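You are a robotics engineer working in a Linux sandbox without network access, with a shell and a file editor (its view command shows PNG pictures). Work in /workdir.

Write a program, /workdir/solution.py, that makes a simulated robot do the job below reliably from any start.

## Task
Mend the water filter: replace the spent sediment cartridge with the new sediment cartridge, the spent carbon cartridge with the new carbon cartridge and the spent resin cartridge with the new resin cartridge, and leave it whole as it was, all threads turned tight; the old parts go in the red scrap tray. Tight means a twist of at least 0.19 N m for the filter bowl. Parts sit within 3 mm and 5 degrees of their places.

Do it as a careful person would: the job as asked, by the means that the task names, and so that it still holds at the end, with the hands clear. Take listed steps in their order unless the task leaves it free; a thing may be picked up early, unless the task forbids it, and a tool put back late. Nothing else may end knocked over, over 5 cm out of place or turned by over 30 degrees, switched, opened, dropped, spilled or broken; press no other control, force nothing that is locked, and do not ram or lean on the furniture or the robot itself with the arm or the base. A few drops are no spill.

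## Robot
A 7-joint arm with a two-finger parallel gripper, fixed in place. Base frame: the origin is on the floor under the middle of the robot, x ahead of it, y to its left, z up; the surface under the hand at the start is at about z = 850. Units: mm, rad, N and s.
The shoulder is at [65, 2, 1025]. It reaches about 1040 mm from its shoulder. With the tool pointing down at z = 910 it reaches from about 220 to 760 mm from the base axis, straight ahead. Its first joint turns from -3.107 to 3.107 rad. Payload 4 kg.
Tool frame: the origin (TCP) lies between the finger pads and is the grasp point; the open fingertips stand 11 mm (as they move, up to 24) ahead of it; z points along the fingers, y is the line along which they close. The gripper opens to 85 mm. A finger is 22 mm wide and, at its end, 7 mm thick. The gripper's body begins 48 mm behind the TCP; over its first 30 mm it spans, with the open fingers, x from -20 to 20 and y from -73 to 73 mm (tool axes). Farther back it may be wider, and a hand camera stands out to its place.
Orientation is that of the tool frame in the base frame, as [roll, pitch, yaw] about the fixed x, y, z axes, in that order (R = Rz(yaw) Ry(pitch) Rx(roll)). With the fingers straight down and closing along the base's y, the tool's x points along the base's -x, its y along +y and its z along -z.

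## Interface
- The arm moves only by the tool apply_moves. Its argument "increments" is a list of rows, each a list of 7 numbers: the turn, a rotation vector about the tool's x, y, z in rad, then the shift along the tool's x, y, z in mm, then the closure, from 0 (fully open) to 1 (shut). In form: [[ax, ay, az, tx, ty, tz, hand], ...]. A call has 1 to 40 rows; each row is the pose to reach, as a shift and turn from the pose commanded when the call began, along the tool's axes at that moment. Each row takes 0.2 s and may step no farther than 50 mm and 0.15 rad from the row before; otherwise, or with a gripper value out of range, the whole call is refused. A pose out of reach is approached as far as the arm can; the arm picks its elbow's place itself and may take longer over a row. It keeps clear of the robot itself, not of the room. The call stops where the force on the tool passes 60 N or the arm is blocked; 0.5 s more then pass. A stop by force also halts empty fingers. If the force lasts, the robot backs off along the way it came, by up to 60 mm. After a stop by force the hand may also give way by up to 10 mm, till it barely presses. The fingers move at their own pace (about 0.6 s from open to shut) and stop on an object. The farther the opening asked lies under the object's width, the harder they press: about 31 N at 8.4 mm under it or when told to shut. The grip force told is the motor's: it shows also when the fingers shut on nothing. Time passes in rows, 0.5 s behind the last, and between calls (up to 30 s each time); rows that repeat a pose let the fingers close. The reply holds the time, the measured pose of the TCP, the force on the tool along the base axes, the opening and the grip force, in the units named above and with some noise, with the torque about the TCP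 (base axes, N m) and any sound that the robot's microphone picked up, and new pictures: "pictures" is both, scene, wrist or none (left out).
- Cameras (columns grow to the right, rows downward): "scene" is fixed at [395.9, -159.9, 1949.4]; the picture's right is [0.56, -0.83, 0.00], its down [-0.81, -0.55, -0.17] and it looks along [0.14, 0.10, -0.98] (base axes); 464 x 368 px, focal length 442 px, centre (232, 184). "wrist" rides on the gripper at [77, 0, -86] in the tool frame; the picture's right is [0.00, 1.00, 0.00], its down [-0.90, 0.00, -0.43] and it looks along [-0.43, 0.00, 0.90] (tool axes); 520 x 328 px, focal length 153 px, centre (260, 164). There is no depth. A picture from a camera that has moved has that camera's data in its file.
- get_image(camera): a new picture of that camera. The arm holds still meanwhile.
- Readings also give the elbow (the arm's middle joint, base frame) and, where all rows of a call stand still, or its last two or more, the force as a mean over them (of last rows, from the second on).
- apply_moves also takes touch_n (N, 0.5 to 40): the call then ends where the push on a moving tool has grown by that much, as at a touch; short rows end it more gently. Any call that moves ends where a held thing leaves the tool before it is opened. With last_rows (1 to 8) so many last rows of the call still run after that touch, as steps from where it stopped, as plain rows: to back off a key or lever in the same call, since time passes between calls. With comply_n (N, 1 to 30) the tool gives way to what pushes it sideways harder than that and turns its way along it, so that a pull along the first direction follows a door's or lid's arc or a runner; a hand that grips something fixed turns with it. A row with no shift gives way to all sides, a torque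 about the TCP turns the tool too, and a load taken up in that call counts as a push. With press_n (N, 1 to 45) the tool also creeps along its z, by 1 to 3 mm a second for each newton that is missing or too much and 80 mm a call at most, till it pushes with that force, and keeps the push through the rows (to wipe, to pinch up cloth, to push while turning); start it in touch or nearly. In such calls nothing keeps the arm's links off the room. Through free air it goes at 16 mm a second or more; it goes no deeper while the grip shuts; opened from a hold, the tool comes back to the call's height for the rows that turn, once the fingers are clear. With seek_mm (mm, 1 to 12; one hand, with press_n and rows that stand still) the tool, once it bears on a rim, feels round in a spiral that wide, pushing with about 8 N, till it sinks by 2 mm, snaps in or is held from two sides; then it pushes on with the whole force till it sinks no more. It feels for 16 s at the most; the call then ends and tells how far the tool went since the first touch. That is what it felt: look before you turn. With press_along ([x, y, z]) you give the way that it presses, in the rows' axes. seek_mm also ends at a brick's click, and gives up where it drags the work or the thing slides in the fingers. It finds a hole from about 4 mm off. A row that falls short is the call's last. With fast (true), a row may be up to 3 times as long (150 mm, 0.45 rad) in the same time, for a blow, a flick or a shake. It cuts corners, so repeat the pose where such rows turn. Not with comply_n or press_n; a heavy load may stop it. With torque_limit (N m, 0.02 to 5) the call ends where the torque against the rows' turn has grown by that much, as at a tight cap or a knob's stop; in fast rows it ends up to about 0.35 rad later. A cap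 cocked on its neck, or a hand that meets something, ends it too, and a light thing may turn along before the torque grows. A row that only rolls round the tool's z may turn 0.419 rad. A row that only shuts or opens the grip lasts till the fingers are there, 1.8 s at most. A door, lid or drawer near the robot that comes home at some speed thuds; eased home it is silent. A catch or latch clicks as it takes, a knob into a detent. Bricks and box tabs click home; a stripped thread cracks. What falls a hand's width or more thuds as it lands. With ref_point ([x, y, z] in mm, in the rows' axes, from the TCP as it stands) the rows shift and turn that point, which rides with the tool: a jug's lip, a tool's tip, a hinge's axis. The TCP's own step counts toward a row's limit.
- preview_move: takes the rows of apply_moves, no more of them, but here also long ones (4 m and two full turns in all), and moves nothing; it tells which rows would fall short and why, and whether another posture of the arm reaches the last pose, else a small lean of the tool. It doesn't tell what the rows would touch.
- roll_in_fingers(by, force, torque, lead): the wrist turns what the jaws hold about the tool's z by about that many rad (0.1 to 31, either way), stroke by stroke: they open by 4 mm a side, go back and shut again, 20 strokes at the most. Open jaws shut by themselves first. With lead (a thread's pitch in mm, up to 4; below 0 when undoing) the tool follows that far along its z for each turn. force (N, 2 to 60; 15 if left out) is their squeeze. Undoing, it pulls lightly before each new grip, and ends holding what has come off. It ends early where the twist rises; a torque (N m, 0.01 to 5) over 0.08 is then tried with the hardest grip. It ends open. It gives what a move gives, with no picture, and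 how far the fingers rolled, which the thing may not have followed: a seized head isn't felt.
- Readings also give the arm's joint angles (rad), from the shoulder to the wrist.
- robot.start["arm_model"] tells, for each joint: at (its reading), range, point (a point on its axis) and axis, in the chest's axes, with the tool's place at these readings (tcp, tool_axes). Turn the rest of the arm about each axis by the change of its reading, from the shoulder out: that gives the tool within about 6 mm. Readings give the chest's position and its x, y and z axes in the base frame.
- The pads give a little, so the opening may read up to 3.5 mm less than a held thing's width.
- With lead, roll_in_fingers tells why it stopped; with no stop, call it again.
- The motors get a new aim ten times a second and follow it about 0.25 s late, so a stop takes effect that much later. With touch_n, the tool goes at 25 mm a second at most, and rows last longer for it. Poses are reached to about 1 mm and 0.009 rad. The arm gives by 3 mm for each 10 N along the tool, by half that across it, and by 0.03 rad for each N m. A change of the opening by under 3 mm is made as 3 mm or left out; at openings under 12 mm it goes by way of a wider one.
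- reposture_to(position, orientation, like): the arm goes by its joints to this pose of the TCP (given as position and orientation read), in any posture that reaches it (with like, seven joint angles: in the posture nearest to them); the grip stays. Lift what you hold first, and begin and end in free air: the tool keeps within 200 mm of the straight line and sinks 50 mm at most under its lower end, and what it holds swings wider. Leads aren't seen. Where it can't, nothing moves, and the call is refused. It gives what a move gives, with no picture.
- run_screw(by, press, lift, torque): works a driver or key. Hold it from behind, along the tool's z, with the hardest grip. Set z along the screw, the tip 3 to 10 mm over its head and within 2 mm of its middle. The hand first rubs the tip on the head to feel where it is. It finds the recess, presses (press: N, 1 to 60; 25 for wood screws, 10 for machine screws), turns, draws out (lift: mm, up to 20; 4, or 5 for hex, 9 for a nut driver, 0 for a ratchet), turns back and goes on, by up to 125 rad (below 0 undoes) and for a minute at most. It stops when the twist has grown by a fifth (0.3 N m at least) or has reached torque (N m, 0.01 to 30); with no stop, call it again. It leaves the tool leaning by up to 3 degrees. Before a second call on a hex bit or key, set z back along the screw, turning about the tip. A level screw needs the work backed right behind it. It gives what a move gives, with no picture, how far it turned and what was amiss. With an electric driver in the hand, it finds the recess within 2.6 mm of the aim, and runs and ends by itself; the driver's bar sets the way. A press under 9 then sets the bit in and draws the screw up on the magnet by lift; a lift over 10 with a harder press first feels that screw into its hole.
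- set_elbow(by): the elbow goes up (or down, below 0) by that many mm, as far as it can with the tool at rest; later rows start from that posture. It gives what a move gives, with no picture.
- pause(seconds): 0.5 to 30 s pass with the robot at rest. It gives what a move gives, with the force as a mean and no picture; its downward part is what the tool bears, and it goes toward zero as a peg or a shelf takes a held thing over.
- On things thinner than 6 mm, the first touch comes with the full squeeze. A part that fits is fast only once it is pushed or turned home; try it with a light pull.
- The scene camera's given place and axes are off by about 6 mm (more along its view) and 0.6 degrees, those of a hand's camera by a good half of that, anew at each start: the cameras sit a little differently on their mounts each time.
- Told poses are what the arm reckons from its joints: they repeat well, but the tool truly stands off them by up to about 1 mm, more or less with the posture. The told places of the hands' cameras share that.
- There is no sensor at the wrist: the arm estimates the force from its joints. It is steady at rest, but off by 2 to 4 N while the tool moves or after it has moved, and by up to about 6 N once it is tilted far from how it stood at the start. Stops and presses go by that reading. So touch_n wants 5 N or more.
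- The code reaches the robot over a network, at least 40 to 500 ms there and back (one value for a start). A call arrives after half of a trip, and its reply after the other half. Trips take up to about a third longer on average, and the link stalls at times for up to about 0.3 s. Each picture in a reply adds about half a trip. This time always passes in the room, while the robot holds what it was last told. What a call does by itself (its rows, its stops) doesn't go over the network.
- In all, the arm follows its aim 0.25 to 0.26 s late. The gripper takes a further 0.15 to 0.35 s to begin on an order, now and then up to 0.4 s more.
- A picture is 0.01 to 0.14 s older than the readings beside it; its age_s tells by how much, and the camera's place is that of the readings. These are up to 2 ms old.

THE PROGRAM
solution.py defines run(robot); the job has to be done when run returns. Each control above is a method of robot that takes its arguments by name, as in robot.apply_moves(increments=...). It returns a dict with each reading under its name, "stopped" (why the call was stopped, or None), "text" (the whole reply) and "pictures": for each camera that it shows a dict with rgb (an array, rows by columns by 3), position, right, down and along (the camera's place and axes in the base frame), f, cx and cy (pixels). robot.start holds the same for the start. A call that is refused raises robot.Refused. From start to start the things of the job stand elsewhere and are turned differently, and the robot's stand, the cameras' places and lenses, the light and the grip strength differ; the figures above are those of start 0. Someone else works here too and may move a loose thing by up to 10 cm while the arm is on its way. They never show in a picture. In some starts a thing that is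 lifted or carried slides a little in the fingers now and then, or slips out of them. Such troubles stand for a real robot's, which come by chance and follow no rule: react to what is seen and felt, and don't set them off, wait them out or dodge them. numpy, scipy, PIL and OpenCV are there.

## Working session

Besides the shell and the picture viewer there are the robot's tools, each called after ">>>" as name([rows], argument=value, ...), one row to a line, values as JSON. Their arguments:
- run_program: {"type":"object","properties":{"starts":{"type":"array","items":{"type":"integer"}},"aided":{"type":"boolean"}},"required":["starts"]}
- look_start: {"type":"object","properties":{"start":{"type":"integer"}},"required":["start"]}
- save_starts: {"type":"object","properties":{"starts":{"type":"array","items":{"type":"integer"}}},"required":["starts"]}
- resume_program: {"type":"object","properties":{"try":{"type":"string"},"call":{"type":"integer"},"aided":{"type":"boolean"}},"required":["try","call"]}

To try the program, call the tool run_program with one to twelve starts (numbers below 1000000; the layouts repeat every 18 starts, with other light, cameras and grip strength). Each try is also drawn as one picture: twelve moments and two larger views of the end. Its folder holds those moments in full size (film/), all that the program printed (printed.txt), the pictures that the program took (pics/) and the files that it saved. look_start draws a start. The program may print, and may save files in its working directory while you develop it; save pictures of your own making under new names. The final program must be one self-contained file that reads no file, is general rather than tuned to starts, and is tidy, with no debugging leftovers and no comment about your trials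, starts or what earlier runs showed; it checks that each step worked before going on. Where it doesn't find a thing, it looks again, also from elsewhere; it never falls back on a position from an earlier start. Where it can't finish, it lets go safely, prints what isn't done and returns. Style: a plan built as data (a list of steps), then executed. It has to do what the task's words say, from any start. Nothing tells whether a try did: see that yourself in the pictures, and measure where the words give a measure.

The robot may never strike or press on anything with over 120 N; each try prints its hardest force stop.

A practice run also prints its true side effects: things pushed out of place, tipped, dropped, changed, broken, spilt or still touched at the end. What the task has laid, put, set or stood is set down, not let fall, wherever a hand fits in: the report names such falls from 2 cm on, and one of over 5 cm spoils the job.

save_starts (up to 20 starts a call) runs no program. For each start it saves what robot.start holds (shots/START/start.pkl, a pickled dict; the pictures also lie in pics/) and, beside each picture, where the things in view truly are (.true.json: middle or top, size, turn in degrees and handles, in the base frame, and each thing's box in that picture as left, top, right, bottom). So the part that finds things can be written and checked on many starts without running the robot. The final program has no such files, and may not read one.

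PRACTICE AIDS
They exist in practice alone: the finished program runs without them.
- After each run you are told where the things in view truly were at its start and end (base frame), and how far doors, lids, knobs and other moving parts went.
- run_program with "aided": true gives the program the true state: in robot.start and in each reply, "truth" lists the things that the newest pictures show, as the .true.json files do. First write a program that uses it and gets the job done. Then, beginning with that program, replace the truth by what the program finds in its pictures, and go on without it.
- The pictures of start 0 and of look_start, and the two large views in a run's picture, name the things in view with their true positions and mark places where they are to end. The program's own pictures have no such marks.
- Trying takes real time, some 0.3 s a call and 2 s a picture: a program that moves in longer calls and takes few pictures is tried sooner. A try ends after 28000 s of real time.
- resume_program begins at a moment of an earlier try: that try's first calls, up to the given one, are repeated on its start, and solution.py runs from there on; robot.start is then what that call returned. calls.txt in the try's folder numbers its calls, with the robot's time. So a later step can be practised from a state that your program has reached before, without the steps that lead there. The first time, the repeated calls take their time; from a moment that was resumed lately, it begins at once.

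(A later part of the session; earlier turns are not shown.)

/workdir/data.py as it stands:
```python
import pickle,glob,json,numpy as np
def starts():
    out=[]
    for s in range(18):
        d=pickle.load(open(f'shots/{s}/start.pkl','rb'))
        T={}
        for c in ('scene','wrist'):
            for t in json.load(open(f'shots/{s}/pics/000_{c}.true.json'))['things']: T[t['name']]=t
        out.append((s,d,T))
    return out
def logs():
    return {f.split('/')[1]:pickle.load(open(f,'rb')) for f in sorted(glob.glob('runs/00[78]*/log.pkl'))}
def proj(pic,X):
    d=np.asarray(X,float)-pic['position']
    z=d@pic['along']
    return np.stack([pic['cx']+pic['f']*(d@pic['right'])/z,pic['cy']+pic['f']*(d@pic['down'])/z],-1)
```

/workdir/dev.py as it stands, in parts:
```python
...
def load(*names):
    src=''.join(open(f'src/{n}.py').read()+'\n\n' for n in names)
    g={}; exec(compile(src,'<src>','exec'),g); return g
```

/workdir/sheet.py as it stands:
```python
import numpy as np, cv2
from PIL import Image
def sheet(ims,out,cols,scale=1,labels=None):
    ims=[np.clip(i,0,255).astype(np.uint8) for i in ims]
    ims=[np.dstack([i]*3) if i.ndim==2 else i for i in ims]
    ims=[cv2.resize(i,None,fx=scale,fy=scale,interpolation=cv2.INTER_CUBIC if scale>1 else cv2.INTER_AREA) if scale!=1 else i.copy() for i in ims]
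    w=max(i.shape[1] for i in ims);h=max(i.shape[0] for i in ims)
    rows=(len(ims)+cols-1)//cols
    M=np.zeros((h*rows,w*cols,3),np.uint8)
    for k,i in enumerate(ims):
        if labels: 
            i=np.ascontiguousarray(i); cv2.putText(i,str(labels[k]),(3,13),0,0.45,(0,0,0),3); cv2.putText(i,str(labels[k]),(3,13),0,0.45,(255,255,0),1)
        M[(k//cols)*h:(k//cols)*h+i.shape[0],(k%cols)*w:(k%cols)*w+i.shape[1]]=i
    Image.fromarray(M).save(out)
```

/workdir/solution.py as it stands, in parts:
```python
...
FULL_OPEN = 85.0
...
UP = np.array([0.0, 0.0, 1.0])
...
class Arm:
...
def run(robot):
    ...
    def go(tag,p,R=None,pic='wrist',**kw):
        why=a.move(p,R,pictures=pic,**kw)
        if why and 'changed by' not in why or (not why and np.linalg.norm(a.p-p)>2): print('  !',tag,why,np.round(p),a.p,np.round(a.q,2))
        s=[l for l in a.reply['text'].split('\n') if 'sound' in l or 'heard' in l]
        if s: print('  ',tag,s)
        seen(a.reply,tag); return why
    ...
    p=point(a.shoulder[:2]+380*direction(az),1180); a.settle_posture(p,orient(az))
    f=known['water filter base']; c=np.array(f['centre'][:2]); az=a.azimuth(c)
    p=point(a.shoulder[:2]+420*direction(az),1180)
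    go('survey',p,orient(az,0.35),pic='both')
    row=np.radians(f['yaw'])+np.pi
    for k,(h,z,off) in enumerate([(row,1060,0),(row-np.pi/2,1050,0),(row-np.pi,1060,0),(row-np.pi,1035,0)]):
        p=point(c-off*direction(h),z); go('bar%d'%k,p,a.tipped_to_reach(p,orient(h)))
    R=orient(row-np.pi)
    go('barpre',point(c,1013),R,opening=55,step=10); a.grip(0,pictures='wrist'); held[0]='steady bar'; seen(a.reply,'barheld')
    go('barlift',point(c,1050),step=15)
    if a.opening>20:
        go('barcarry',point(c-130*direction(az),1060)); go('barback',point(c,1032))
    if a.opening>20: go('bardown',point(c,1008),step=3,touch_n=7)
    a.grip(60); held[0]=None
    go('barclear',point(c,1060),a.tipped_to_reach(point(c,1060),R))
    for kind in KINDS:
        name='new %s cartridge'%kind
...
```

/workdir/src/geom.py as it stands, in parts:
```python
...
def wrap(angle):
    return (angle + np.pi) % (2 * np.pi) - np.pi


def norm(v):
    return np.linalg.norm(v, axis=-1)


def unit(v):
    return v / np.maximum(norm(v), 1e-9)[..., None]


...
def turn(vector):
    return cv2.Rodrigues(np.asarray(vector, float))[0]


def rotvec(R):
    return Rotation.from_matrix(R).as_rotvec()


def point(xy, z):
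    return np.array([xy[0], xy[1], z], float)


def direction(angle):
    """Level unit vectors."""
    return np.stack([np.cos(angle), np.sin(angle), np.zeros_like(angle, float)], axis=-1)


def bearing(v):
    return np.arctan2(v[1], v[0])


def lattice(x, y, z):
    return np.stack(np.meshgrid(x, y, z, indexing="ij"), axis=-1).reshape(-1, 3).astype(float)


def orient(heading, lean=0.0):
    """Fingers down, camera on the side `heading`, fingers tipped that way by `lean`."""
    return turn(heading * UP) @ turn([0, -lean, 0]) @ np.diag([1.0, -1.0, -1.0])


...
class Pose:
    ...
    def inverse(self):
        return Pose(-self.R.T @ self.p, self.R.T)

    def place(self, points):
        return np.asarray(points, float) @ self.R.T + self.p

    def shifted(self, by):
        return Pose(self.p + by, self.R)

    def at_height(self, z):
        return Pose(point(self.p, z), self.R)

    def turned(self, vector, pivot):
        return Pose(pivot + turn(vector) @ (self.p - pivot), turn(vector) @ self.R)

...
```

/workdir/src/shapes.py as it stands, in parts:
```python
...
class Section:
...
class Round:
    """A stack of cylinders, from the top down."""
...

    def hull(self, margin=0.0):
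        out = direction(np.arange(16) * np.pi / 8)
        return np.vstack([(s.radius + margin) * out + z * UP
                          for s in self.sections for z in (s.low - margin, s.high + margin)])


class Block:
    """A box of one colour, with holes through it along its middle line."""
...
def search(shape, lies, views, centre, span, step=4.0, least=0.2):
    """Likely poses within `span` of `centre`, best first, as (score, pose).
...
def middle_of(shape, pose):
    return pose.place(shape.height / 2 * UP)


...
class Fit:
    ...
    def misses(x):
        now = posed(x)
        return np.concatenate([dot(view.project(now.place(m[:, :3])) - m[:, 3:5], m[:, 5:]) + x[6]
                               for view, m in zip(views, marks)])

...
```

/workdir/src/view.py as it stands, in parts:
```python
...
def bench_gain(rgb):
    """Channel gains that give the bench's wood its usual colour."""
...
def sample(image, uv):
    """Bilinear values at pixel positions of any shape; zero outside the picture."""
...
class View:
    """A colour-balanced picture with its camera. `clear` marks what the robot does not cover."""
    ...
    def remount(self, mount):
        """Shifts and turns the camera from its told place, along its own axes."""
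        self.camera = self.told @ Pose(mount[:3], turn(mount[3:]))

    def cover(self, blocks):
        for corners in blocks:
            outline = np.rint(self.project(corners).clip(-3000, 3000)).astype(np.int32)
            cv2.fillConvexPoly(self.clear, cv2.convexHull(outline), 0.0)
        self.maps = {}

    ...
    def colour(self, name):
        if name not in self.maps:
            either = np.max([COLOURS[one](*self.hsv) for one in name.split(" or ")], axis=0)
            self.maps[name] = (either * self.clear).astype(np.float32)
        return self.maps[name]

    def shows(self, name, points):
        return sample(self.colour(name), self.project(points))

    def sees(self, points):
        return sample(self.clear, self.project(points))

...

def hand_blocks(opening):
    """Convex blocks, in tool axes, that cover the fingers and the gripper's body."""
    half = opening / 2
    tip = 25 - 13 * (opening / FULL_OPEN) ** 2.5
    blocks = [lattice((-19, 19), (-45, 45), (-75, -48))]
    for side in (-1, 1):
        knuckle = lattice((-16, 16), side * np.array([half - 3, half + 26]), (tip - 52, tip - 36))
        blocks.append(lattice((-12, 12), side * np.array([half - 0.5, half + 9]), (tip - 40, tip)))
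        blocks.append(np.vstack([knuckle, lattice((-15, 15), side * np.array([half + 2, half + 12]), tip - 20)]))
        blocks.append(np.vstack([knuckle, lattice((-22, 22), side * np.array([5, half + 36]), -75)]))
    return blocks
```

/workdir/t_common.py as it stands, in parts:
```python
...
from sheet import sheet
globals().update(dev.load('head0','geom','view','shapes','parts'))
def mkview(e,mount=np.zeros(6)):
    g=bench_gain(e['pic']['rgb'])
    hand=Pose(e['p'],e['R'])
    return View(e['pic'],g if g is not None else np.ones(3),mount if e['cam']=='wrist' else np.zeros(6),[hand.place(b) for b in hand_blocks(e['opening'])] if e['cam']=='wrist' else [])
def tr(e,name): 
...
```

View /workdir/v/a.png

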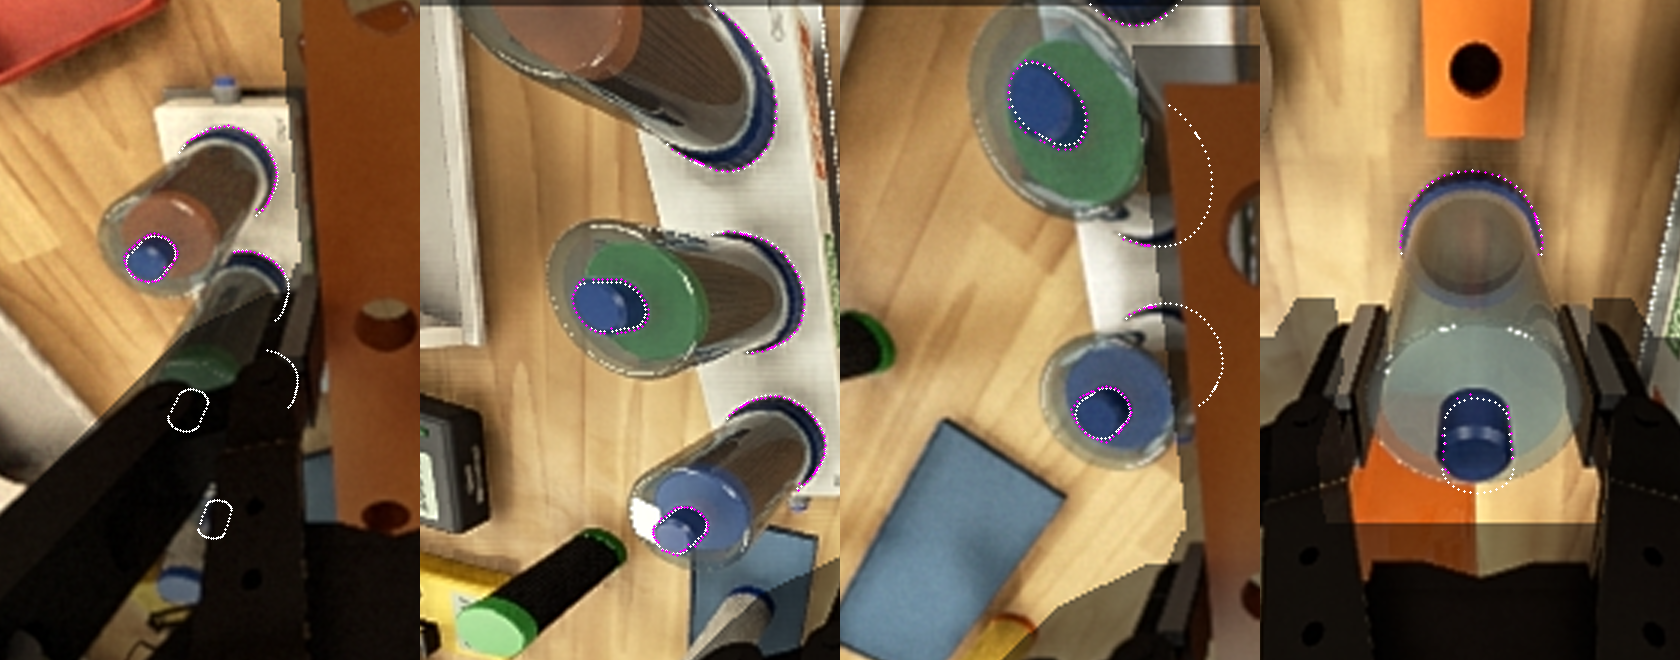

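```bash
cd /workdir
grep -h -i -E "roll|thread|twist|stopped|changed by" runs/00[2-6]_start0/printed.txt | cut -c1-420 | sort | uniq | head -30; python3 - <<'E'
import pickle
d=pickle.load(open('/workdir/shots/0/start.pkl','rb'))
print([k for k in d]); print(d['arm_model']['range'])
E
```

```text
      | joints allow a turn about the tool's z of: [5.236, -2.269] | stopped in row 10: the force on the tool changed by as much as was asked; the commanded pose now lies on the row's line, as far along as the tool got
      | joints allow a turn about the tool's z of: [5.236, -2.269] | stopped in row 9: the force on the tool changed by as much as was asked; the commanded pose now lies on the row's line, as far along as the tool got
      | mean force: [-1.17, -0.05, -0.78] | fingers rolled: 15.429 | strokes: 7 | stopped: the twist at the wrist rose to the torque asked for
[{'name': 'water filter base', 'centre': [585.0, -44.0, 876.0], 'size': [268.0, 92.0, 52.0], 'yaw': -90.0, 'tilt': 0, 'foot_top_z': [850.0, 902.0]}, {'name': 'new sediment cartridge', 'centre': [685.0, 203.0, 896.0], 'size': [38.0, 38.0, 92.0], 'yaw': -127.0, 'tilt': 0, 'foot_top_z': [850.0, 942.0]}, {'name': 'new carbon cartridge', 'centre': [538.0, 329.0, 896.0], 'size': [38.0, 38.0, 92.0], 'yaw': -125.0, 'tilt': 0
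fingers rolled: -11.345
fingers rolled: -6.283
go t 164.7 p [460.4, -29.2, 943.0] o [3.14, 0.0, 1.569] F [-1.3, 0.1, -1.9] M [-0.15, -0.21, -0.08] open 49.9 ff 30.4 q [-0.38, 0.365, -0.407, 1.801, 0.168, 1.009, 1.477] STOP stopped in row 7: the force on the tool changed by as much as was asked; the commanded pose now lies on the row's line, as far along as the tool got
go t 188.2 p [605.3, -270.3, 949.3] o [3.136, -0.004, 1.567] F [-0.3, 1.3, 0.2] M [-0.25, -0.05, 0.18] open 37.4 ff 31.4 q [-0.62, 0.824, -0.374, 0.965, 0.271, 1.391, 1.878] STOP stopped in row 4: the force on the tool changed by as much as was asked; the commanded pose now lies on the row's line, as far along as the tool got
go t 217.7 p [585.2, 37.8, 972.7] o [3.138, 0.004, 1.574] F [0.1, 0.5, 0.1] M [-0.23, -0.04, -0.03] open 37.1 ff 31.3 q [-0.16, 0.61, -0.42, 1.3, 0.25, 1.28, 1.31] STOP stopped in row 10: the force on the tool changed by as much as was asked; the commanded pose now lies on the row's line, as far along as the tool got
go t 239.8 p [585.1, 37.4, 984.4] o [-3.142, 0.002, 1.567] F [0.7, 0.0, -0.1] M [-0.05, 0.05, -0.04] open 49.9 ff 30.3 q [-0.16, 0.6, -0.41, 1.28, 0.24, 1.31, 1.32] STOP stopped in row 9: the force on the tool changed by as much as was asked; the commanded pose now lies on the row's line, as far along as the tool got
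go t 40.8 p [460.2, 120.3, 874.2] o [3.142, -0.002, 1.571] F [-0.8, 1.5, -0.7] M [-0.18, -0.04, -0.05] open 33.9 ff 31.0 q [0.297, 0.468, 0.014, 1.862, -0.01, 0.812, 1.292] STOP stopped in row 7: the force on the tool changed by as much as was asked; the commanded pose now lies on the row's line, as far along as the tool got
roll t 154.2 p [586.8, 36.8, 992.9] o [-3.14, -0.004, -2.798] F [-0.7, 0.8, -1.3] M [-0.29, -0.08, 0.1] open 49.9 ff 30.2 q [-0.36, 0.707, -0.853, 1.239, 0.52, 1.419, 3.039] STOP it has come off its thread and is still held
roll t 316.0 p [585.7, 37.7, 977.2] o [3.129, 0.016, -0.537] F [-1.6, 0.0, -0.4] M [-0.05, -0.07, 0.01] open 74.1 ff 0.1 q [0.13, 0.58, 0.1, 1.28, -0.06, 1.3, -0.56] STOP the twist at the wrist rose to the torque asked for
roll t 93.2 p [585.4, 37.5, 981.4] o [-3.131, 0.0, 1.56] F [0.6, 0.1, -0.4] M [-0.17, 0.05, 0.05] open 74.5 ff 0.0 q [-0.133, 0.604, -0.363, 1.271, 0.209, 1.314, 1.335]  
stopped in row 7: the force on the tool changed by as much as was asked; the commanded pose now lies on the row's line, as far along as the tool got
stopped: it has come off its thread and is still held
['stopped', 'text', 'clock', 'position', 'orientation', 'contact_force', 'moment', 'opening', 'finger_force', 'joint angles', 'elbow', 'chest position', 'chest axes', 'pictures', 'arm_model']
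[[-3.05433, 3.05433], [-2.19911, 2.19911], [-3.05433, 3.05433], [0.03491, 2.53073], [-3.05433, 3.05433], [-2.04204, 2.04204], [-3.05433, 3.05433]]
```

```bash
cd /workdir && cat > src/motion.py <<'E'
# ----------------------------------------------------------------------------
# The arm
# ----------------------------------------------------------------------------

TIPS = np.array([0.0, 0.0, 24.0])   # the fingertips, in tool axes
SPARE = 14.0                        # stretch that the arm keeps in hand where it can


class Mishap(Exception):
    """Something went wrong; the step may be tried again."""


class Dropped(Mishap):
    """The held part has left the fingers."""


def split_turn(R):
    """An orientation as a heading, and a tilt from straight down that rides with the heading."""
    axis = np.cross(-UP, R[:, 2])
    tilt = unit(axis) * np.arctan2(norm(axis), -R[2, 2])
    heading = bearing(turn(-tilt) @ R[:, 0])
    return heading, turn(-heading * UP) @ tilt


class Arm:
    """Moves in base coordinates, on top of the robot's relative rows."""

    def __init__(self, robot):
        self.robot = robot
        model = robot.start["arm_model"]
        joints = np.array(model["point"])
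        self.shoulder = np.array(robot.start["chest position"]) + point(joints[0], joints[1][2])
        self.upper = norm(joints[3] - joints[1])
        self.fore = norm(joints[5] - joints[3])
        self.hand_length = norm(np.array(model["tcp"]) - joints[5])
        self.bend_limit = model["range"][5][1]
        self.closure = 0.0
        self.load_width = None
        self.note(robot.start)

    def note(self, reply):
        """Takes in a reply and returns why the call was stopped."""
        self.reply = reply
        self.pose = Pose(np.array(reply["position"], float),
                         Rotation.from_euler("xyz", reply["orientation"]).as_matrix())
        self.joints = np.array(reply["joint angles"], float)
        self.opening = reply["opening"]
        stopped = reply["stopped"] or ""
        trace("arm", self)
        if self.load_width and ("left the tool" in stopped or self.opening < self.load_width - 8):
            self.load_width = None
            raise Dropped("it slipped out of the fingers")
        return stopped

    # What the arm can reach, with its elbow up

    def azimuth(self, p):
        return bearing(p - self.shoulder)

    def radius(self, p):
        return norm((p - self.shoulder)[..., :2])

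    def around(self, azimuth, radius, z):
        return point(self.shoulder + radius * direction(azimuth), z)

    def wrist(self, hand):
        return hand.p - self.hand_length * hand.axis

    def spare(self, hand):
        return self.upper + self.fore - norm(self.wrist(hand) - self.shoulder)

    def wrist_angles(self, hand):
        """The last three joints: the forearm's roll, the wrist's bend and the hand's spin."""
        span = self.wrist(hand) - self.shoulder
        length, along = norm(span), unit(span)
        run = min((length ** 2 + self.upper ** 2 - self.fore ** 2) / (2 * length), self.upper)
        elbow = run * along + np.sqrt(self.upper ** 2 - run ** 2) * unit(UP - along[2] * along)
        forearm, side = unit(span - elbow), unit(np.cross(UP, span))
        hinge = unit(np.cross(forearm, hand.axis))
        return (np.arctan2(hand.axis @ side, hand.axis @ np.cross(side, forearm)),
                np.arccos(np.clip(forearm @ hand.axis, -1, 1)),
                np.arctan2(hand.R[:, 0] @ hinge, hand.R[:, 0] @ np.cross(hand.axis, hinge)))

    def reaches(self, hand, spare=SPARE):
        if self.spare(hand) < spare or self.radius(self.wrist(hand)) < 270:
            return False
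        roll, bend, spin = self.wrist_angles(hand)
        return abs(roll) < 1.6 and 0.35 < bend < self.bend_limit - 0.08 and abs(spin) < 2.75

    def within_reach(self, hand, about=TIPS, spare=SPARE):
        """The pose, tipped toward the shoulder about a point of the tool as little as it takes."""
        pivot = hand.place(about)
        axis = direction(self.azimuth(pivot) - np.pi / 2)
        for tip in np.arange(0, 1.2, 0.01):
            tipped = hand.turned(axis * tip, pivot)
            if self.spare(tipped) >= spare:
                break
        return tipped

    # Paths

    def leg(self, start, end, about, step, spin=None):
        """Poses that take the tool's point `about` straight from one pose to another.

        Given the hand's present `spin`, they go round the shoulder instead, and the hand
        turns the way that its last joint allows.
        """
        if self.spare(end) < 2:
            end = self.within_reach(end, about)
        a, b = start.place(about), end.place(about)
        (heading, tilt0), (heading1, tilt1) = split_turn(start.R), split_turn(end.R)
        swing, sweep = wrap(heading1 - heading), wrap(self.azimuth(b) - self.azimuth(a))
        if spin is not None:
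            free = self.wrist_angles(end)[2] - spin + sweep
            swing = free + wrap(swing - free)
        spares = np.minimum([self.spare(start), self.spare(end)], SPARE) - 0.5

        def between(s):
            spot = a + s * (b - a)
            if spin is not None:
                radius = self.radius(a) + s * (self.radius(b) - self.radius(a))
                spot = self.around(self.azimuth(a) + s * sweep, radius, spot[2])
            R = turn((heading + s * swing) * UP) @ turn(tilt0 + s * (tilt1 - tilt0)) @ orient(0)
            return self.within_reach(Pose(spot - R @ about, R), about, spares @ [1 - s, s])

        count = int(max(np.ceil(norm(b - a) / step), np.ceil(abs(swing) / 0.13), 1))
        while count < 300:
            poses = [start] + [between(s) for s in np.arange(1, count + 1) / count]
            if all(norm(p.p - q.p) < 44 and norm(rotvec(p.R.T @ q.R)) < 0.135 for p, q in zip(poses, poses[1:])):
                return poses[1:]
            count += 1 + count // 5
        raise Mishap("there is no smooth way there")

    def follow(self, poses, **options):
        while poses:
            rows = []
            for pose in poses[:40]:
                relative = self.pose.inverse() @ pose
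                if norm(rotvec(relative.R)) > 2.0:
                    break
                rows.append([float(v) for v in (*rotvec(relative.R), *relative.p, self.closure)])
            poses = poses[len(rows):]
            stopped = self.note(self.robot.apply_moves(increments=rows, **options))
            if stopped:
                return stopped
        return ""

    def glide(self, poses, tolerance=2.0):
        """Follows poses through free air, and corrects what is left of the way."""
        target = poses[-1]
        for _ in range(3):
            stopped = self.follow(poses + [target])
            if stopped:
                raise Mishap("the arm was " + stopped)
            if norm(target.p - self.pose.p) + 60 * norm(rotvec(target.R.T @ self.pose.R)) < tolerance:
                return
            poses = self.leg(self.pose, target, TIPS, 20)
        if norm(target.p - self.pose.p) > 4:
            raise Mishap("the arm falls short of its aim")

    def move(self, target, about=TIPS, step=25.0, tolerance=2.0):
        self.glide(self.leg(self.pose, target, about, step), tolerance)

    def travel(self, target, about=TIPS, floor=BENCH + 180):
        """Up till the tool's point `about` is at `floor`, round the shoulder, and down."""
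        def raised(hand):
            return hand.shifted(max(floor - hand.place(about)[2], 0) * UP)

        step = 32.0 if self.load_width else 42.0
        poses = self.leg(self.pose, raised(self.pose), about, step)
        spin = self.joints[6] + wrap(self.wrist_angles(poses[-1])[2] - self.joints[6])
        poses += self.leg(poses[-1], raised(target), about, step, spin)
        self.glide(poses + self.leg(poses[-1], target, about, 25.0))

    def feel(self, target, about=TIPS, step=3.0):
        """Moves slowly toward a pose; returns whether something was touched on the way."""
        return bool(self.follow(self.leg(self.pose, target, about, step), touch_n=8))

    def press_down(self, force, **options):
        down = [float(v) for v in -self.pose.R[2]]
        self.follow([self.pose] * 4, press_n=force, press_along=down, **options)

    def set_opening(self, opening):
        """The fingers go to this opening during the next move."""
        self.load_width = None
        self.closure = float(np.clip(1 - opening / FULL_OPEN, 0, 1))

    def open_to(self, opening):
        self.set_opening(opening)
        self.follow([self.pose])

    def roll(self, **options):
        self.load_width = None
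        stopped = self.note(self.robot.roll_in_fingers(**options))
        self.set_opening(self.opening)
        return stopped, abs(self.reply["fingers rolled"])

    def raise_elbow(self):
        if abs(self.joints[2]) > 0.45:
            self.note(self.robot.set_elbow(by=150))

    def settle_posture(self, hand):
        """Goes by the joints to the elbow-up posture, in which the hand can spin both ways."""
        like = [self.azimuth(hand.p), 0.4, 0.0, 1.1, 0.0, 1.6, self.wrist_angles(hand)[2]]
        self.note(self.robot.reposture_to(
            position=[float(v) for v in hand.p],
            orientation=[float(v) for v in Rotation.from_matrix(hand.R).as_euler("xyz")],
            like=[float(v) for v in like]))

    def hand_blocks(self):
        return [self.pose.place(block) for block in finger_blocks(self.opening)]

    def arm_blocks(self):
        cube = lattice((-1, 1), (-1, 1), (-1, 1))
        joints = [point(self.shoulder, BENCH - 100), self.shoulder, np.array(self.reply["elbow"]),
                  self.wrist(self.pose), self.pose.place([0, 0, -110])]
        links = [np.vstack([a + 52 * cube, b + 52 * cube]) for a, b in zip(joints, joints[1:])]
        return links + [self.pose.place(CAMERA_BLOCK)] + self.hand_blocks()


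CAMERA_BLOCK = lattice((40, 66, 92), (-45, -15, 15, 45), (-110, -74))


def finger_blocks(opening):
    """Convex blocks, in tool axes, that cover the fingers and the front of the gripper's body."""
    half = opening / 2
    tip = 25 - 13 * min(opening / FULL_OPEN, 1) ** 2.5
    blocks = [lattice((-19, 19), (-45, 45), (-75, -48))]
    for side in (-1, 1):
        knuckle = lattice((-16, 16), side * np.array([half - 3, half + 26]), (tip - 52, tip - 36))
        blocks.append(lattice((-12, 12), side * np.array([half - 0.5, half + 9]), (tip - 40, tip)))
        blocks.append(np.vstack([knuckle, lattice((-15, 15), side * np.array([half + 2, half + 12]), tip - 20)]))
        blocks.append(np.vstack([knuckle, lattice((-22, 22), side * np.array([5, half + 36]), -75)]))
    return blocks


def hand_points(opening):
    """Points on the outside of the hand and wrist, in tool axes."""
    ring = 46 * direction(np.arange(8) * np.pi / 4)
    return np.vstack(finger_blocks(opening) + [CAMERA_BLOCK] + [ring - z * UP for z in range(90, 331, 40)])
E
python3 - <<'E'
s=open('/workdir/src/view.py').read()
s=s[:s.index('\n\ndef hand_blocks')]
open('/workdir/src/view.py','w').write(s)
s=open('/workdir/src/shapes.py').read()
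s=s.replace('''    def hull(self, margin=0.0):
        out = direction''','''    def contains(self, points):
        return (norm(points[..., :2]) < self.radius + 3) & (points[..., 2] > -3) & (points[..., 2] < self.height + 3)

    def hull(self, margin=0.0):
        out = direction''')
s=s.replace('''    def hull(self, margin=0.0):
        a, b''','''    def contains(self, points):
        return (abs(points[..., :2]) < self.half + 3).all(-1) & (points[..., 2] > -3) & (points[..., 2] < self.height + 3)

    def hull(self, margin=0.0):
        a, b''')
open('/workdir/src/shapes.py','w').write(s)
E
cat > src/eyes.py <<'E'
# ----------------------------------------------------------------------------
# The cameras, and a map of what stands on the bench
# ----------------------------------------------------------------------------

class Eyes:
    def __init__(self, robot, arm):
        self.robot, self.arm = robot, arm
        self.gain = {"scene": np.ones(3), "wrist": np.ones(3)}
        self.mount = {"scene": np.zeros(6), "wrist": np.zeros(6)}
        self.recent = []

    def look(self, camera="wrist"):
        reply = self.robot.get_image(camera=camera)
        self.arm.note(reply)
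        picture = reply["pictures"][camera]
        gain = bench_gain(picture["rgb"])
        if gain is not None:
            self.gain[camera] = gain
        robot_blocks = self.arm.hand_blocks() if camera == "wrist" else self.arm.arm_blocks()
        view = View(picture, self.gain[camera], self.mount[camera], robot_blocks)
        trace("view", view, camera, reply)
        return view

    def survey(self):
        """Pictures of both cameras, which are kept for the map."""
        views = [self.look("wrist"), self.look("scene")]
        self.recent = self.recent[-4:] + views
        return views


class Clutter:
    """How high things stand on the bench. Space is empty where the wood shows through it."""

    CELL = 6.0

    def __init__(self, views, things, centre):
        steps = np.arange(-900, 901, self.CELL)
        self.cells = lattice(centre[0] + steps, centre[1] + steps, BENCH).reshape(len(steps), len(steps), 3)
        self.tops = np.zeros(self.cells.shape[:2], np.float32)
        standing = np.ones(self.tops.shape, bool)
        for height in np.arange(0, 260, 12):
            points = self.cells[standing] + height * UP
            ground = "wood or red" if height > 30 else "wood"
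            standing[standing] = np.max([view.shows(ground, points) for view in views], axis=0) < 0.5
            self.tops[standing] = height + 6
        self.tops = cv2.medianBlur(self.tops, 3)
        bare = self.tops == 0
        for view in views[-2:]:
            doubt = (view.sees(self.cells) > 0.9) & (view.shows("wood", self.cells) < 0.15)
            bare &= cv2.medianBlur(doubt.astype(np.uint8), 3) == 0
        for shape, pose in things:
            self.tops = np.maximum(self.tops, self.heights_of(shape, pose))
        self.room = self.CELL * cv2.distanceTransform((bare & (self.tops == 0)).astype(np.uint8), cv2.DIST_L2, 5)

    def heights_of(self, shape, pose, margin=0.0):
        corners = pose.place(shape.hull(margin))
        heights = np.zeros(self.tops.shape, np.float32)
        outline = cv2.convexHull(np.rint(self.index(corners)).astype(np.int32))
        return cv2.fillConvexPoly(heights, outline, float(corners[:, 2].max() - BENCH))

    def index(self, points):
        return (points - self.cells[0, 0])[..., 1::-1] / self.CELL

    def leave_out(self, shape, pose):
        self.tops[self.heights_of(shape, pose, 12) > 0] = 0

    def room_at(self, points):
        return sample(self.room, self.index(points))

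    def intrusion(self, points):
        """How deep, summed over the points, they lie in what stands on the bench."""
        tops = sample(self.tops, self.index(points))
        return np.clip(BENCH + tops - points[:, 2], 0, 30)[tops > 3].sum()
E
python3 - <<'E'
s=open('/workdir/src/shapes.py').read()
import re
s=re.sub(r'    def contains\(self, points\):\n.*\n\n','',s)
open('/workdir/src/shapes.py','w').write(s)
s=open('/workdir/t_common.py').read()
s=s.replace("dev.load('head0','geom','view','shapes','parts')","dev.load('head0','geom','view','shapes','motion','eyes','parts')").replace('hand_blocks(','finger_blocks(')
open('/workdir/t_common.py','w').write(s)
E
cat > src/parts.py <<'E'
# ----------------------------------------------------------------------------
# The parts of the job
# ----------------------------------------------------------------------------

KINDS = ("sediment", "carbon", "resin")
CAP_COLOURS = {"sediment": "blue", "carbon": "green", "resin": "orange"}
NEW_COLOURS = {"sediment": "white", "carbon": "black", "resin": "yellow"}

PITCH = 82.0            # from one station of the filter to the next
SEAT = BENCH + 36       # height of the base's top, on which cartridges and bowls sit
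THREAD_RUN = 7.4        # how much higher a bowl sits before it is screwed down
THREAD_LEAD = 3.0
TIGHT = 0.5             # N m

BOWL = Round(Section(101, 113, 7.8, "navy"), Section(9, 101, 25), Section(0, 9, 27.5, "navy", 0.7))
BAR = Block(208, 34, 16, "orange", (-PITCH, 0, PITCH), 8.5)
BAR_SEAT = SEAT + 101
TRAY = Block(208, 128, 30, "red")
TRAY_FLOOR = BENCH + 4
FILTER_BULK = Block(290, 100, SEAT - BENCH, "white")


def cartridge(cap, body):
    return Round(Section(84, 92, 18.6, cap), Section(8, 84, 18, body, 0.8), Section(0, 8, 18.6, cap, 0.5))
E
cat > t6.py <<'E'
from t_common import *
L=data.logs(); M=pickle.load(open('mounts.pkl','rb'))
ims=[]
for run in ('007_start14','008_start10','008_start3','008_start7','008_start12','008_start4'):
    l=L[run]; t0=time.time()
    vs=[mkview(e,M[run]) for e in (l[16],l[3],l[2])]
    c=Clutter(vs,[],np.array([60.,0,0]))
    im=np.dstack([np.clip(c.tops,0,255),np.clip(c.room*3,0,255),np.clip(c.tops*0+(c.tops>0)*90,0,255)])
    im=im[::-1,::-1][0:150,30:290]; ims.append(im); print(time.time()-t0)
sheet(ims,'v/a.png',3,2)
E
python3 t6.py
```

```text
0.17064332962036133
0.16381335258483887
0.17004132270812988
0.15447258949279785
0.1546621322631836
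0.17205429077148438
```

View /workdir/v/a.png

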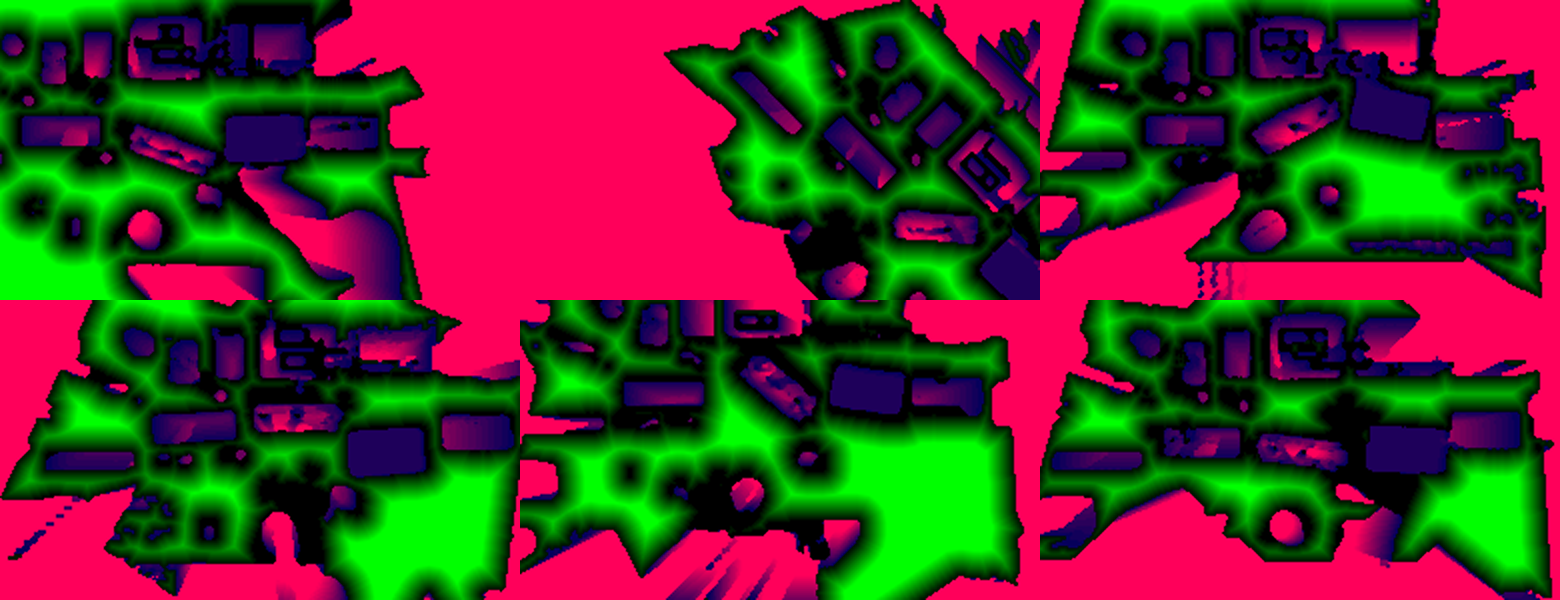

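```bash
cd /workdir && python3 - <<'E'
s=open('src/eyes.py').read()
s=s.replace('''        for height in np.arange(0, 260, 12):
            points = self.cells[standing] + height * UP
            ground = "wood or red" if height > 30 else "wood"
            standing[standing] = np.max([view.shows(ground, points) for view in views], axis=0) < 0.5
            self.tops[standing] = height + 6
        self.tops = cv2.medianBlur(self.tops, 3)
''','''        for ground, heights in (("wood", range(0, 36, 12)), ("wood or red", range(36, 260, 12))):
            masks = [cv2.erode(cv2.medianBlur(view.colour(ground), 5), np.ones((5, 5))) for view in views]
            for height in heights:
                points = self.cells[standing] + height * UP
                shown = [sample(mask, view.project(points)) for mask, view in zip(masks, views)]
                standing[standing] = np.max(shown, axis=0) < 0.5
                self.tops[standing] = height + 6
''')
open('src/eyes.py','w').write(s)
E
cat >> src/parts.py <<'E'


def upright(p, heading=0.0):
    return Pose(np.asarray(p, float), turn(heading * UP))


def lying(shape, middle, heading):
    """A round part on its side, with its foot toward `heading`."""
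    R = turn(heading * UP) @ turn([0, -np.pi / 2, 0])
    return Pose(middle - shape.height / 2 * R[:, 2], R)


def stands(pose):
    return pose.axis[2] > 0.95


@dataclass(eq=False)
class Part:
    """A loose part. `pose` is where it was last seen; `misses` are look-alikes that were ruled out."""
    name: str
    shape: object
    width: float
    grip_height: float
    pose: Pose = None
    misses: list = field(default_factory=list)

    @property
    def round(self):
        return isinstance(self.shape, Round)

    def lies(self, fallen):
        """The ways in which it may lie, over the origin."""
        if not self.round:
            levels = (BENCH, BAR_SEAT, BAR_SEAT + 12) if fallen else (BENCH,)
            return [upright(z * UP, a) for z in levels for a in np.arange(45) * np.pi / 45]
        lies = [upright((BENCH + 2) * UP)]
        if fallen:
            lies += [upright(SEAT * UP)]
            lies += [lying(self.shape, (z + self.shape.radius) * UP, a)
                     for z in (BENCH + 1, SEAT) for a in np.arange(36) * np.pi / 18]
        return lies

    def holds(self):
        """Ways to hold it, as (its pose in the tool frame, how awkward that is)."""
        if not self.round:
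            return [(Pose(self.grip_height * UP, orient(side)).inverse(), 0) for side in (0, np.pi)]
        if stands(self.pose):
            return [(Pose(self.grip_height * UP, orient(0, lean)).inverse(), 60 * lean)
                    for lean in (0, 0.15, 0.3, 0.45, 0.6, 0.75)]
        if self.pose.axis[2] < -0.7:
            return [(Pose(14 * UP, orient(0, lean)).inverse(), 0) for lean in (2.3, -2.3)]
        raised = max(BENCH + 28 - self.pose.place((self.grip_height - 12) * UP)[2], 0)
        return [(Pose(np.array([-np.sign(lean) * raised, 0, height]), orient(0, lean)).inverse(), 10 * abs(lean))
                for lean in (-0.65, -0.8, -0.95, 0.8, 0.95, 1.1, -1.3, 1.3, -np.pi / 2, np.pi / 2)
                for height in ((self.grip_height - 12,) if abs(lean) < 1.2 else (25, 46, 70))]

    def spins(self, pose, hold, azimuth, twists):
        """The poses of the part, all alike to look at, from which the hand may pick its heading."""
        if not self.round:
            return [pose]
        if abs(pose.axis[2]) > 0.7:
            sides = [direction(azimuth + twist) for twist in twists]
        else:
            sides = [UP * np.sign(hold.R[2, 0]) * -1]
        across = [unit(np.cross(pose.axis, side)) for side in sides]
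        return [Pose(pose.p, np.column_stack([np.cross(y, pose.axis), y, pose.axis])) for y in across]
E
cat > src/goals.py <<'E'
# ----------------------------------------------------------------------------
# Where parts are put
#
# places() offers poses as (pose, cost); review() checks one in a picture taken from above it
# and returns it corrected, or None; holds() tells whether the part is there.
# ----------------------------------------------------------------------------

ANY_TWIST = np.arange(-2.4, 2.5, 0.4)


class OnBench:
    """Anywhere on bare wood, standing."""
    twists, fitted = ANY_TWIST, False

    def __init__(self, job):
        self.job = job

    def spots(self, clutter, room, reserve=None):
        """Well separated places near the filter, the roomiest first."""
        cells = clutter.cells
        distance = norm((cells - self.job.filter.p)[..., :2])
        radius = self.job.arm.radius(cells)
        cost = 0.08 * distance + np.maximum(75 - room, 0) + 0.3 * np.maximum(380 - radius, 0)
        cost[(room < 8) | (distance > 320) | (radius < 310) | (radius > 650)] = np.inf
        for _ in range(8):
            best = np.unravel_index(cost.argmin(), cost.shape)
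            if np.isfinite(cost[best]):
                yield cells[best], cost[best]
                cost[norm(cells - cells[best]) < 40] = np.inf

    def places(self, part, clutter):
        if part.round:
            return [(upright(p), cost) for p, cost in self.spots(clutter, clutter.room - part.shape.radius)]
        # The bar goes where it leaves the best spot to the bowls.
        kept = [p for p, _ in self.spots(clutter, clutter.room - BOWL.radius)][:1]
        free = np.minimum.reduce([clutter.room] + [np.maximum(norm(clutter.cells - p) - 50, 0) for p in kept])
        places = []
        for swing in np.arange(-1.2, 1.3, 0.3):
            heading = self.job.filter.heading + swing
            room = np.min([sample(free.astype(np.float32), clutter.index(clutter.cells + x * direction(heading)))
                           + 0.2 * abs(x) for x in np.linspace(-100, 100, 7)], axis=0) - 32
            places += [(upright(p, heading), cost + 5 * abs(swing)) for p, cost in self.spots(clutter, room)]
        return sorted(places, key=lambda place: place[1])[:16]

    def review(self, part, place, view):
        footprint = place.place(part.shape.hull()) * [1, 1, 0] + BENCH * UP
        middle = footprint.mean(axis=0)
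        points = np.vstack([middle + share * (footprint - middle) for share in (0.2, 0.4, 0.6, 0.8, 1.0)])
        seen = view.sees(points).sum()
        return place if seen - view.shows("wood", points).sum() < 0.3 * seen + 2 else None

    def holds(self, part):
        return stands(part.pose) and part.pose.p[2] < BENCH + 9


class LaidOnBench(OnBench):
    """On its side on bare wood, turned so that it can be taken again and stood up."""

    def places(self, part, clutter):
        shape = part.shape
        return [(lying(shape, p + shape.radius * UP, self.job.arm.azimuth(p) + twist), cost)
                for p, cost in self.spots(clutter, clutter.room - shape.height / 2)
                for twist in (-1.8, -1.2, -0.6, 0, 0.6, 1.2, 1.8)
                if self.job.can_stand_up(part, lying(shape, p + shape.radius * UP, self.job.arm.azimuth(p) + twist),
                                         clutter)]


class InTray:
    """Standing in the red scrap tray."""
    twists, fitted = ANY_TWIST, False

    def __init__(self, job):
        self.job = job

    def places(self, part, clutter):
        tray = self.job.tray
        inside = [p.pose.place(z * UP) for p in self.job.parts if p is not part and p.pose and self.holds(p)
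                  for z in (0, 46, 92)]
        places = []
        for offset in lattice((-66, 0, 66), (-22, 0, 22), 0):
            p = point(tray.place(offset), TRAY_FLOOR)
            gap = min([norm((p - other)[:2]) for other in inside] + [60])
            if gap > 44:
                places.append((upright(p), 2 * (60 - gap) + 0.1 * self.job.arm.radius(p) - 0.5 * abs(offset[0])))
        return places

    def review(self, part, place, view):
        before = self.job.tray
        self.job.find_tray([view])
        return place if norm(self.job.tray.p - before.p) < 6 else None

    def holds(self, part):
        middle = self.job.tray.inverse().place(middle_of(part.shape, part.pose))
        return bool((abs(middle[:2]) < TRAY.half - 12).all()) and middle[2] < 58


class OnFilter:
    """At a station of the filter (the middle one, for the bar), with the part's foot at `height`."""
    twists, fitted = (0.0,), True

    def __init__(self, job, offset, height, guided):
        self.job, self.offset, self.height = job, offset, height
        self.guided = guided   # from this far above its place, the part is threaded onto something

    def pose(self):
        return (self.job.filter @ Pose(np.array([self.offset, 0, 0]))).at_height(self.height)

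    def places(self, part, clutter):
        return [(self.pose(), 0)]

    def review(self, part, place, view):
        before = self.pose()
        self.job.find_filter_again([view])
        after = self.pose()
        if norm(after.p - before.p) > 12:
            return None
        return place.turned(wrap(after.heading - before.heading) * UP, place.p).shifted(after.p - place.p)

    def holds(self, part):
        off = self.pose().inverse() @ part.pose
        askew = 0 if part.round else abs(np.sin(off.heading))
        return stands(part.pose) and norm(off.p[:2]) < 2.5 and -THREAD_RUN < off.p[2] < 4 and askew < 0.04
E
cat > src/job.py <<'E'
# ----------------------------------------------------------------------------
# Finding, taking and putting parts
# ----------------------------------------------------------------------------

CARRY_HEIGHT = BENCH + 165      # a carried part's foot passes over the filter at this height


class Workshop:
    """What the robot knows about the bench, and its ways to handle the parts."""

    def __init__(self, robot):
        self.arm = Arm(robot)
        self.eyes = Eyes(robot, self.arm)
        self.bar = Part("steady bar", BAR, 34, 26)
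        self.bowls = {k: Part(f"{k} bowl", BOWL, 50, 92) for k in KINDS}
        self.new = {k: Part(f"new {k} cartridge", cartridge(CAP_COLOURS[k], NEW_COLOURS[k]), 37, 84) for k in KINDS}
        self.spent = {k: Part(f"spent {k} cartridge", cartridge(CAP_COLOURS[k], "brown"), 37, 84) for k in KINDS}
        self.parts = [self.bar, *self.bowls.values(), *self.new.values(), *self.spent.values()]
        self.filter = self.tray = None
        self.offsets = {}                       # of each kind's station along the filter
        self.mounted = [-PITCH, 0.0, PITCH]     # the stations whose bowls are screwed on
        self.held = self.hold = None            # the part in the hand, and its pose in the tool frame
        self.whereabouts = None                 # where a part that is missing should be sought first
        self.bench = OnBench(self)

    # Looking

    def look(self):
        view = self.eyes.look()
        if self.held:
            self.check_hold(view)
            view.cover([self.held.pose.place(self.held.shape.hull(3))])
        return view

    def check_hold(self, view):
        """Measures how the held part sits in the fingers; it may have slid."""
        part, hand = self.held, self.arm.pose
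        expected = hand @ self.hold
        spread = [1.5, 0.4, 4, 0.005, 0.03, 0.005]
        fits = [fit(part.shape, expected.shifted(-slide * UP), [view], spread, expected.R, hand.p, reaches=(3, 2, 1.5))
                for slide in (0, 4, 8, 12)]
        best = max(fits, key=lambda f: f.count - 0.5 * norm(f.pose.p - expected.p))
        part.pose = best.pose if best.support > 0.4 and stands(expected) else expected
        self.hold = hand.inverse() @ part.pose
        trace("hold", self, best, expected)

    def go_over(self, p, twist=0.0, height=BENCH + 230):
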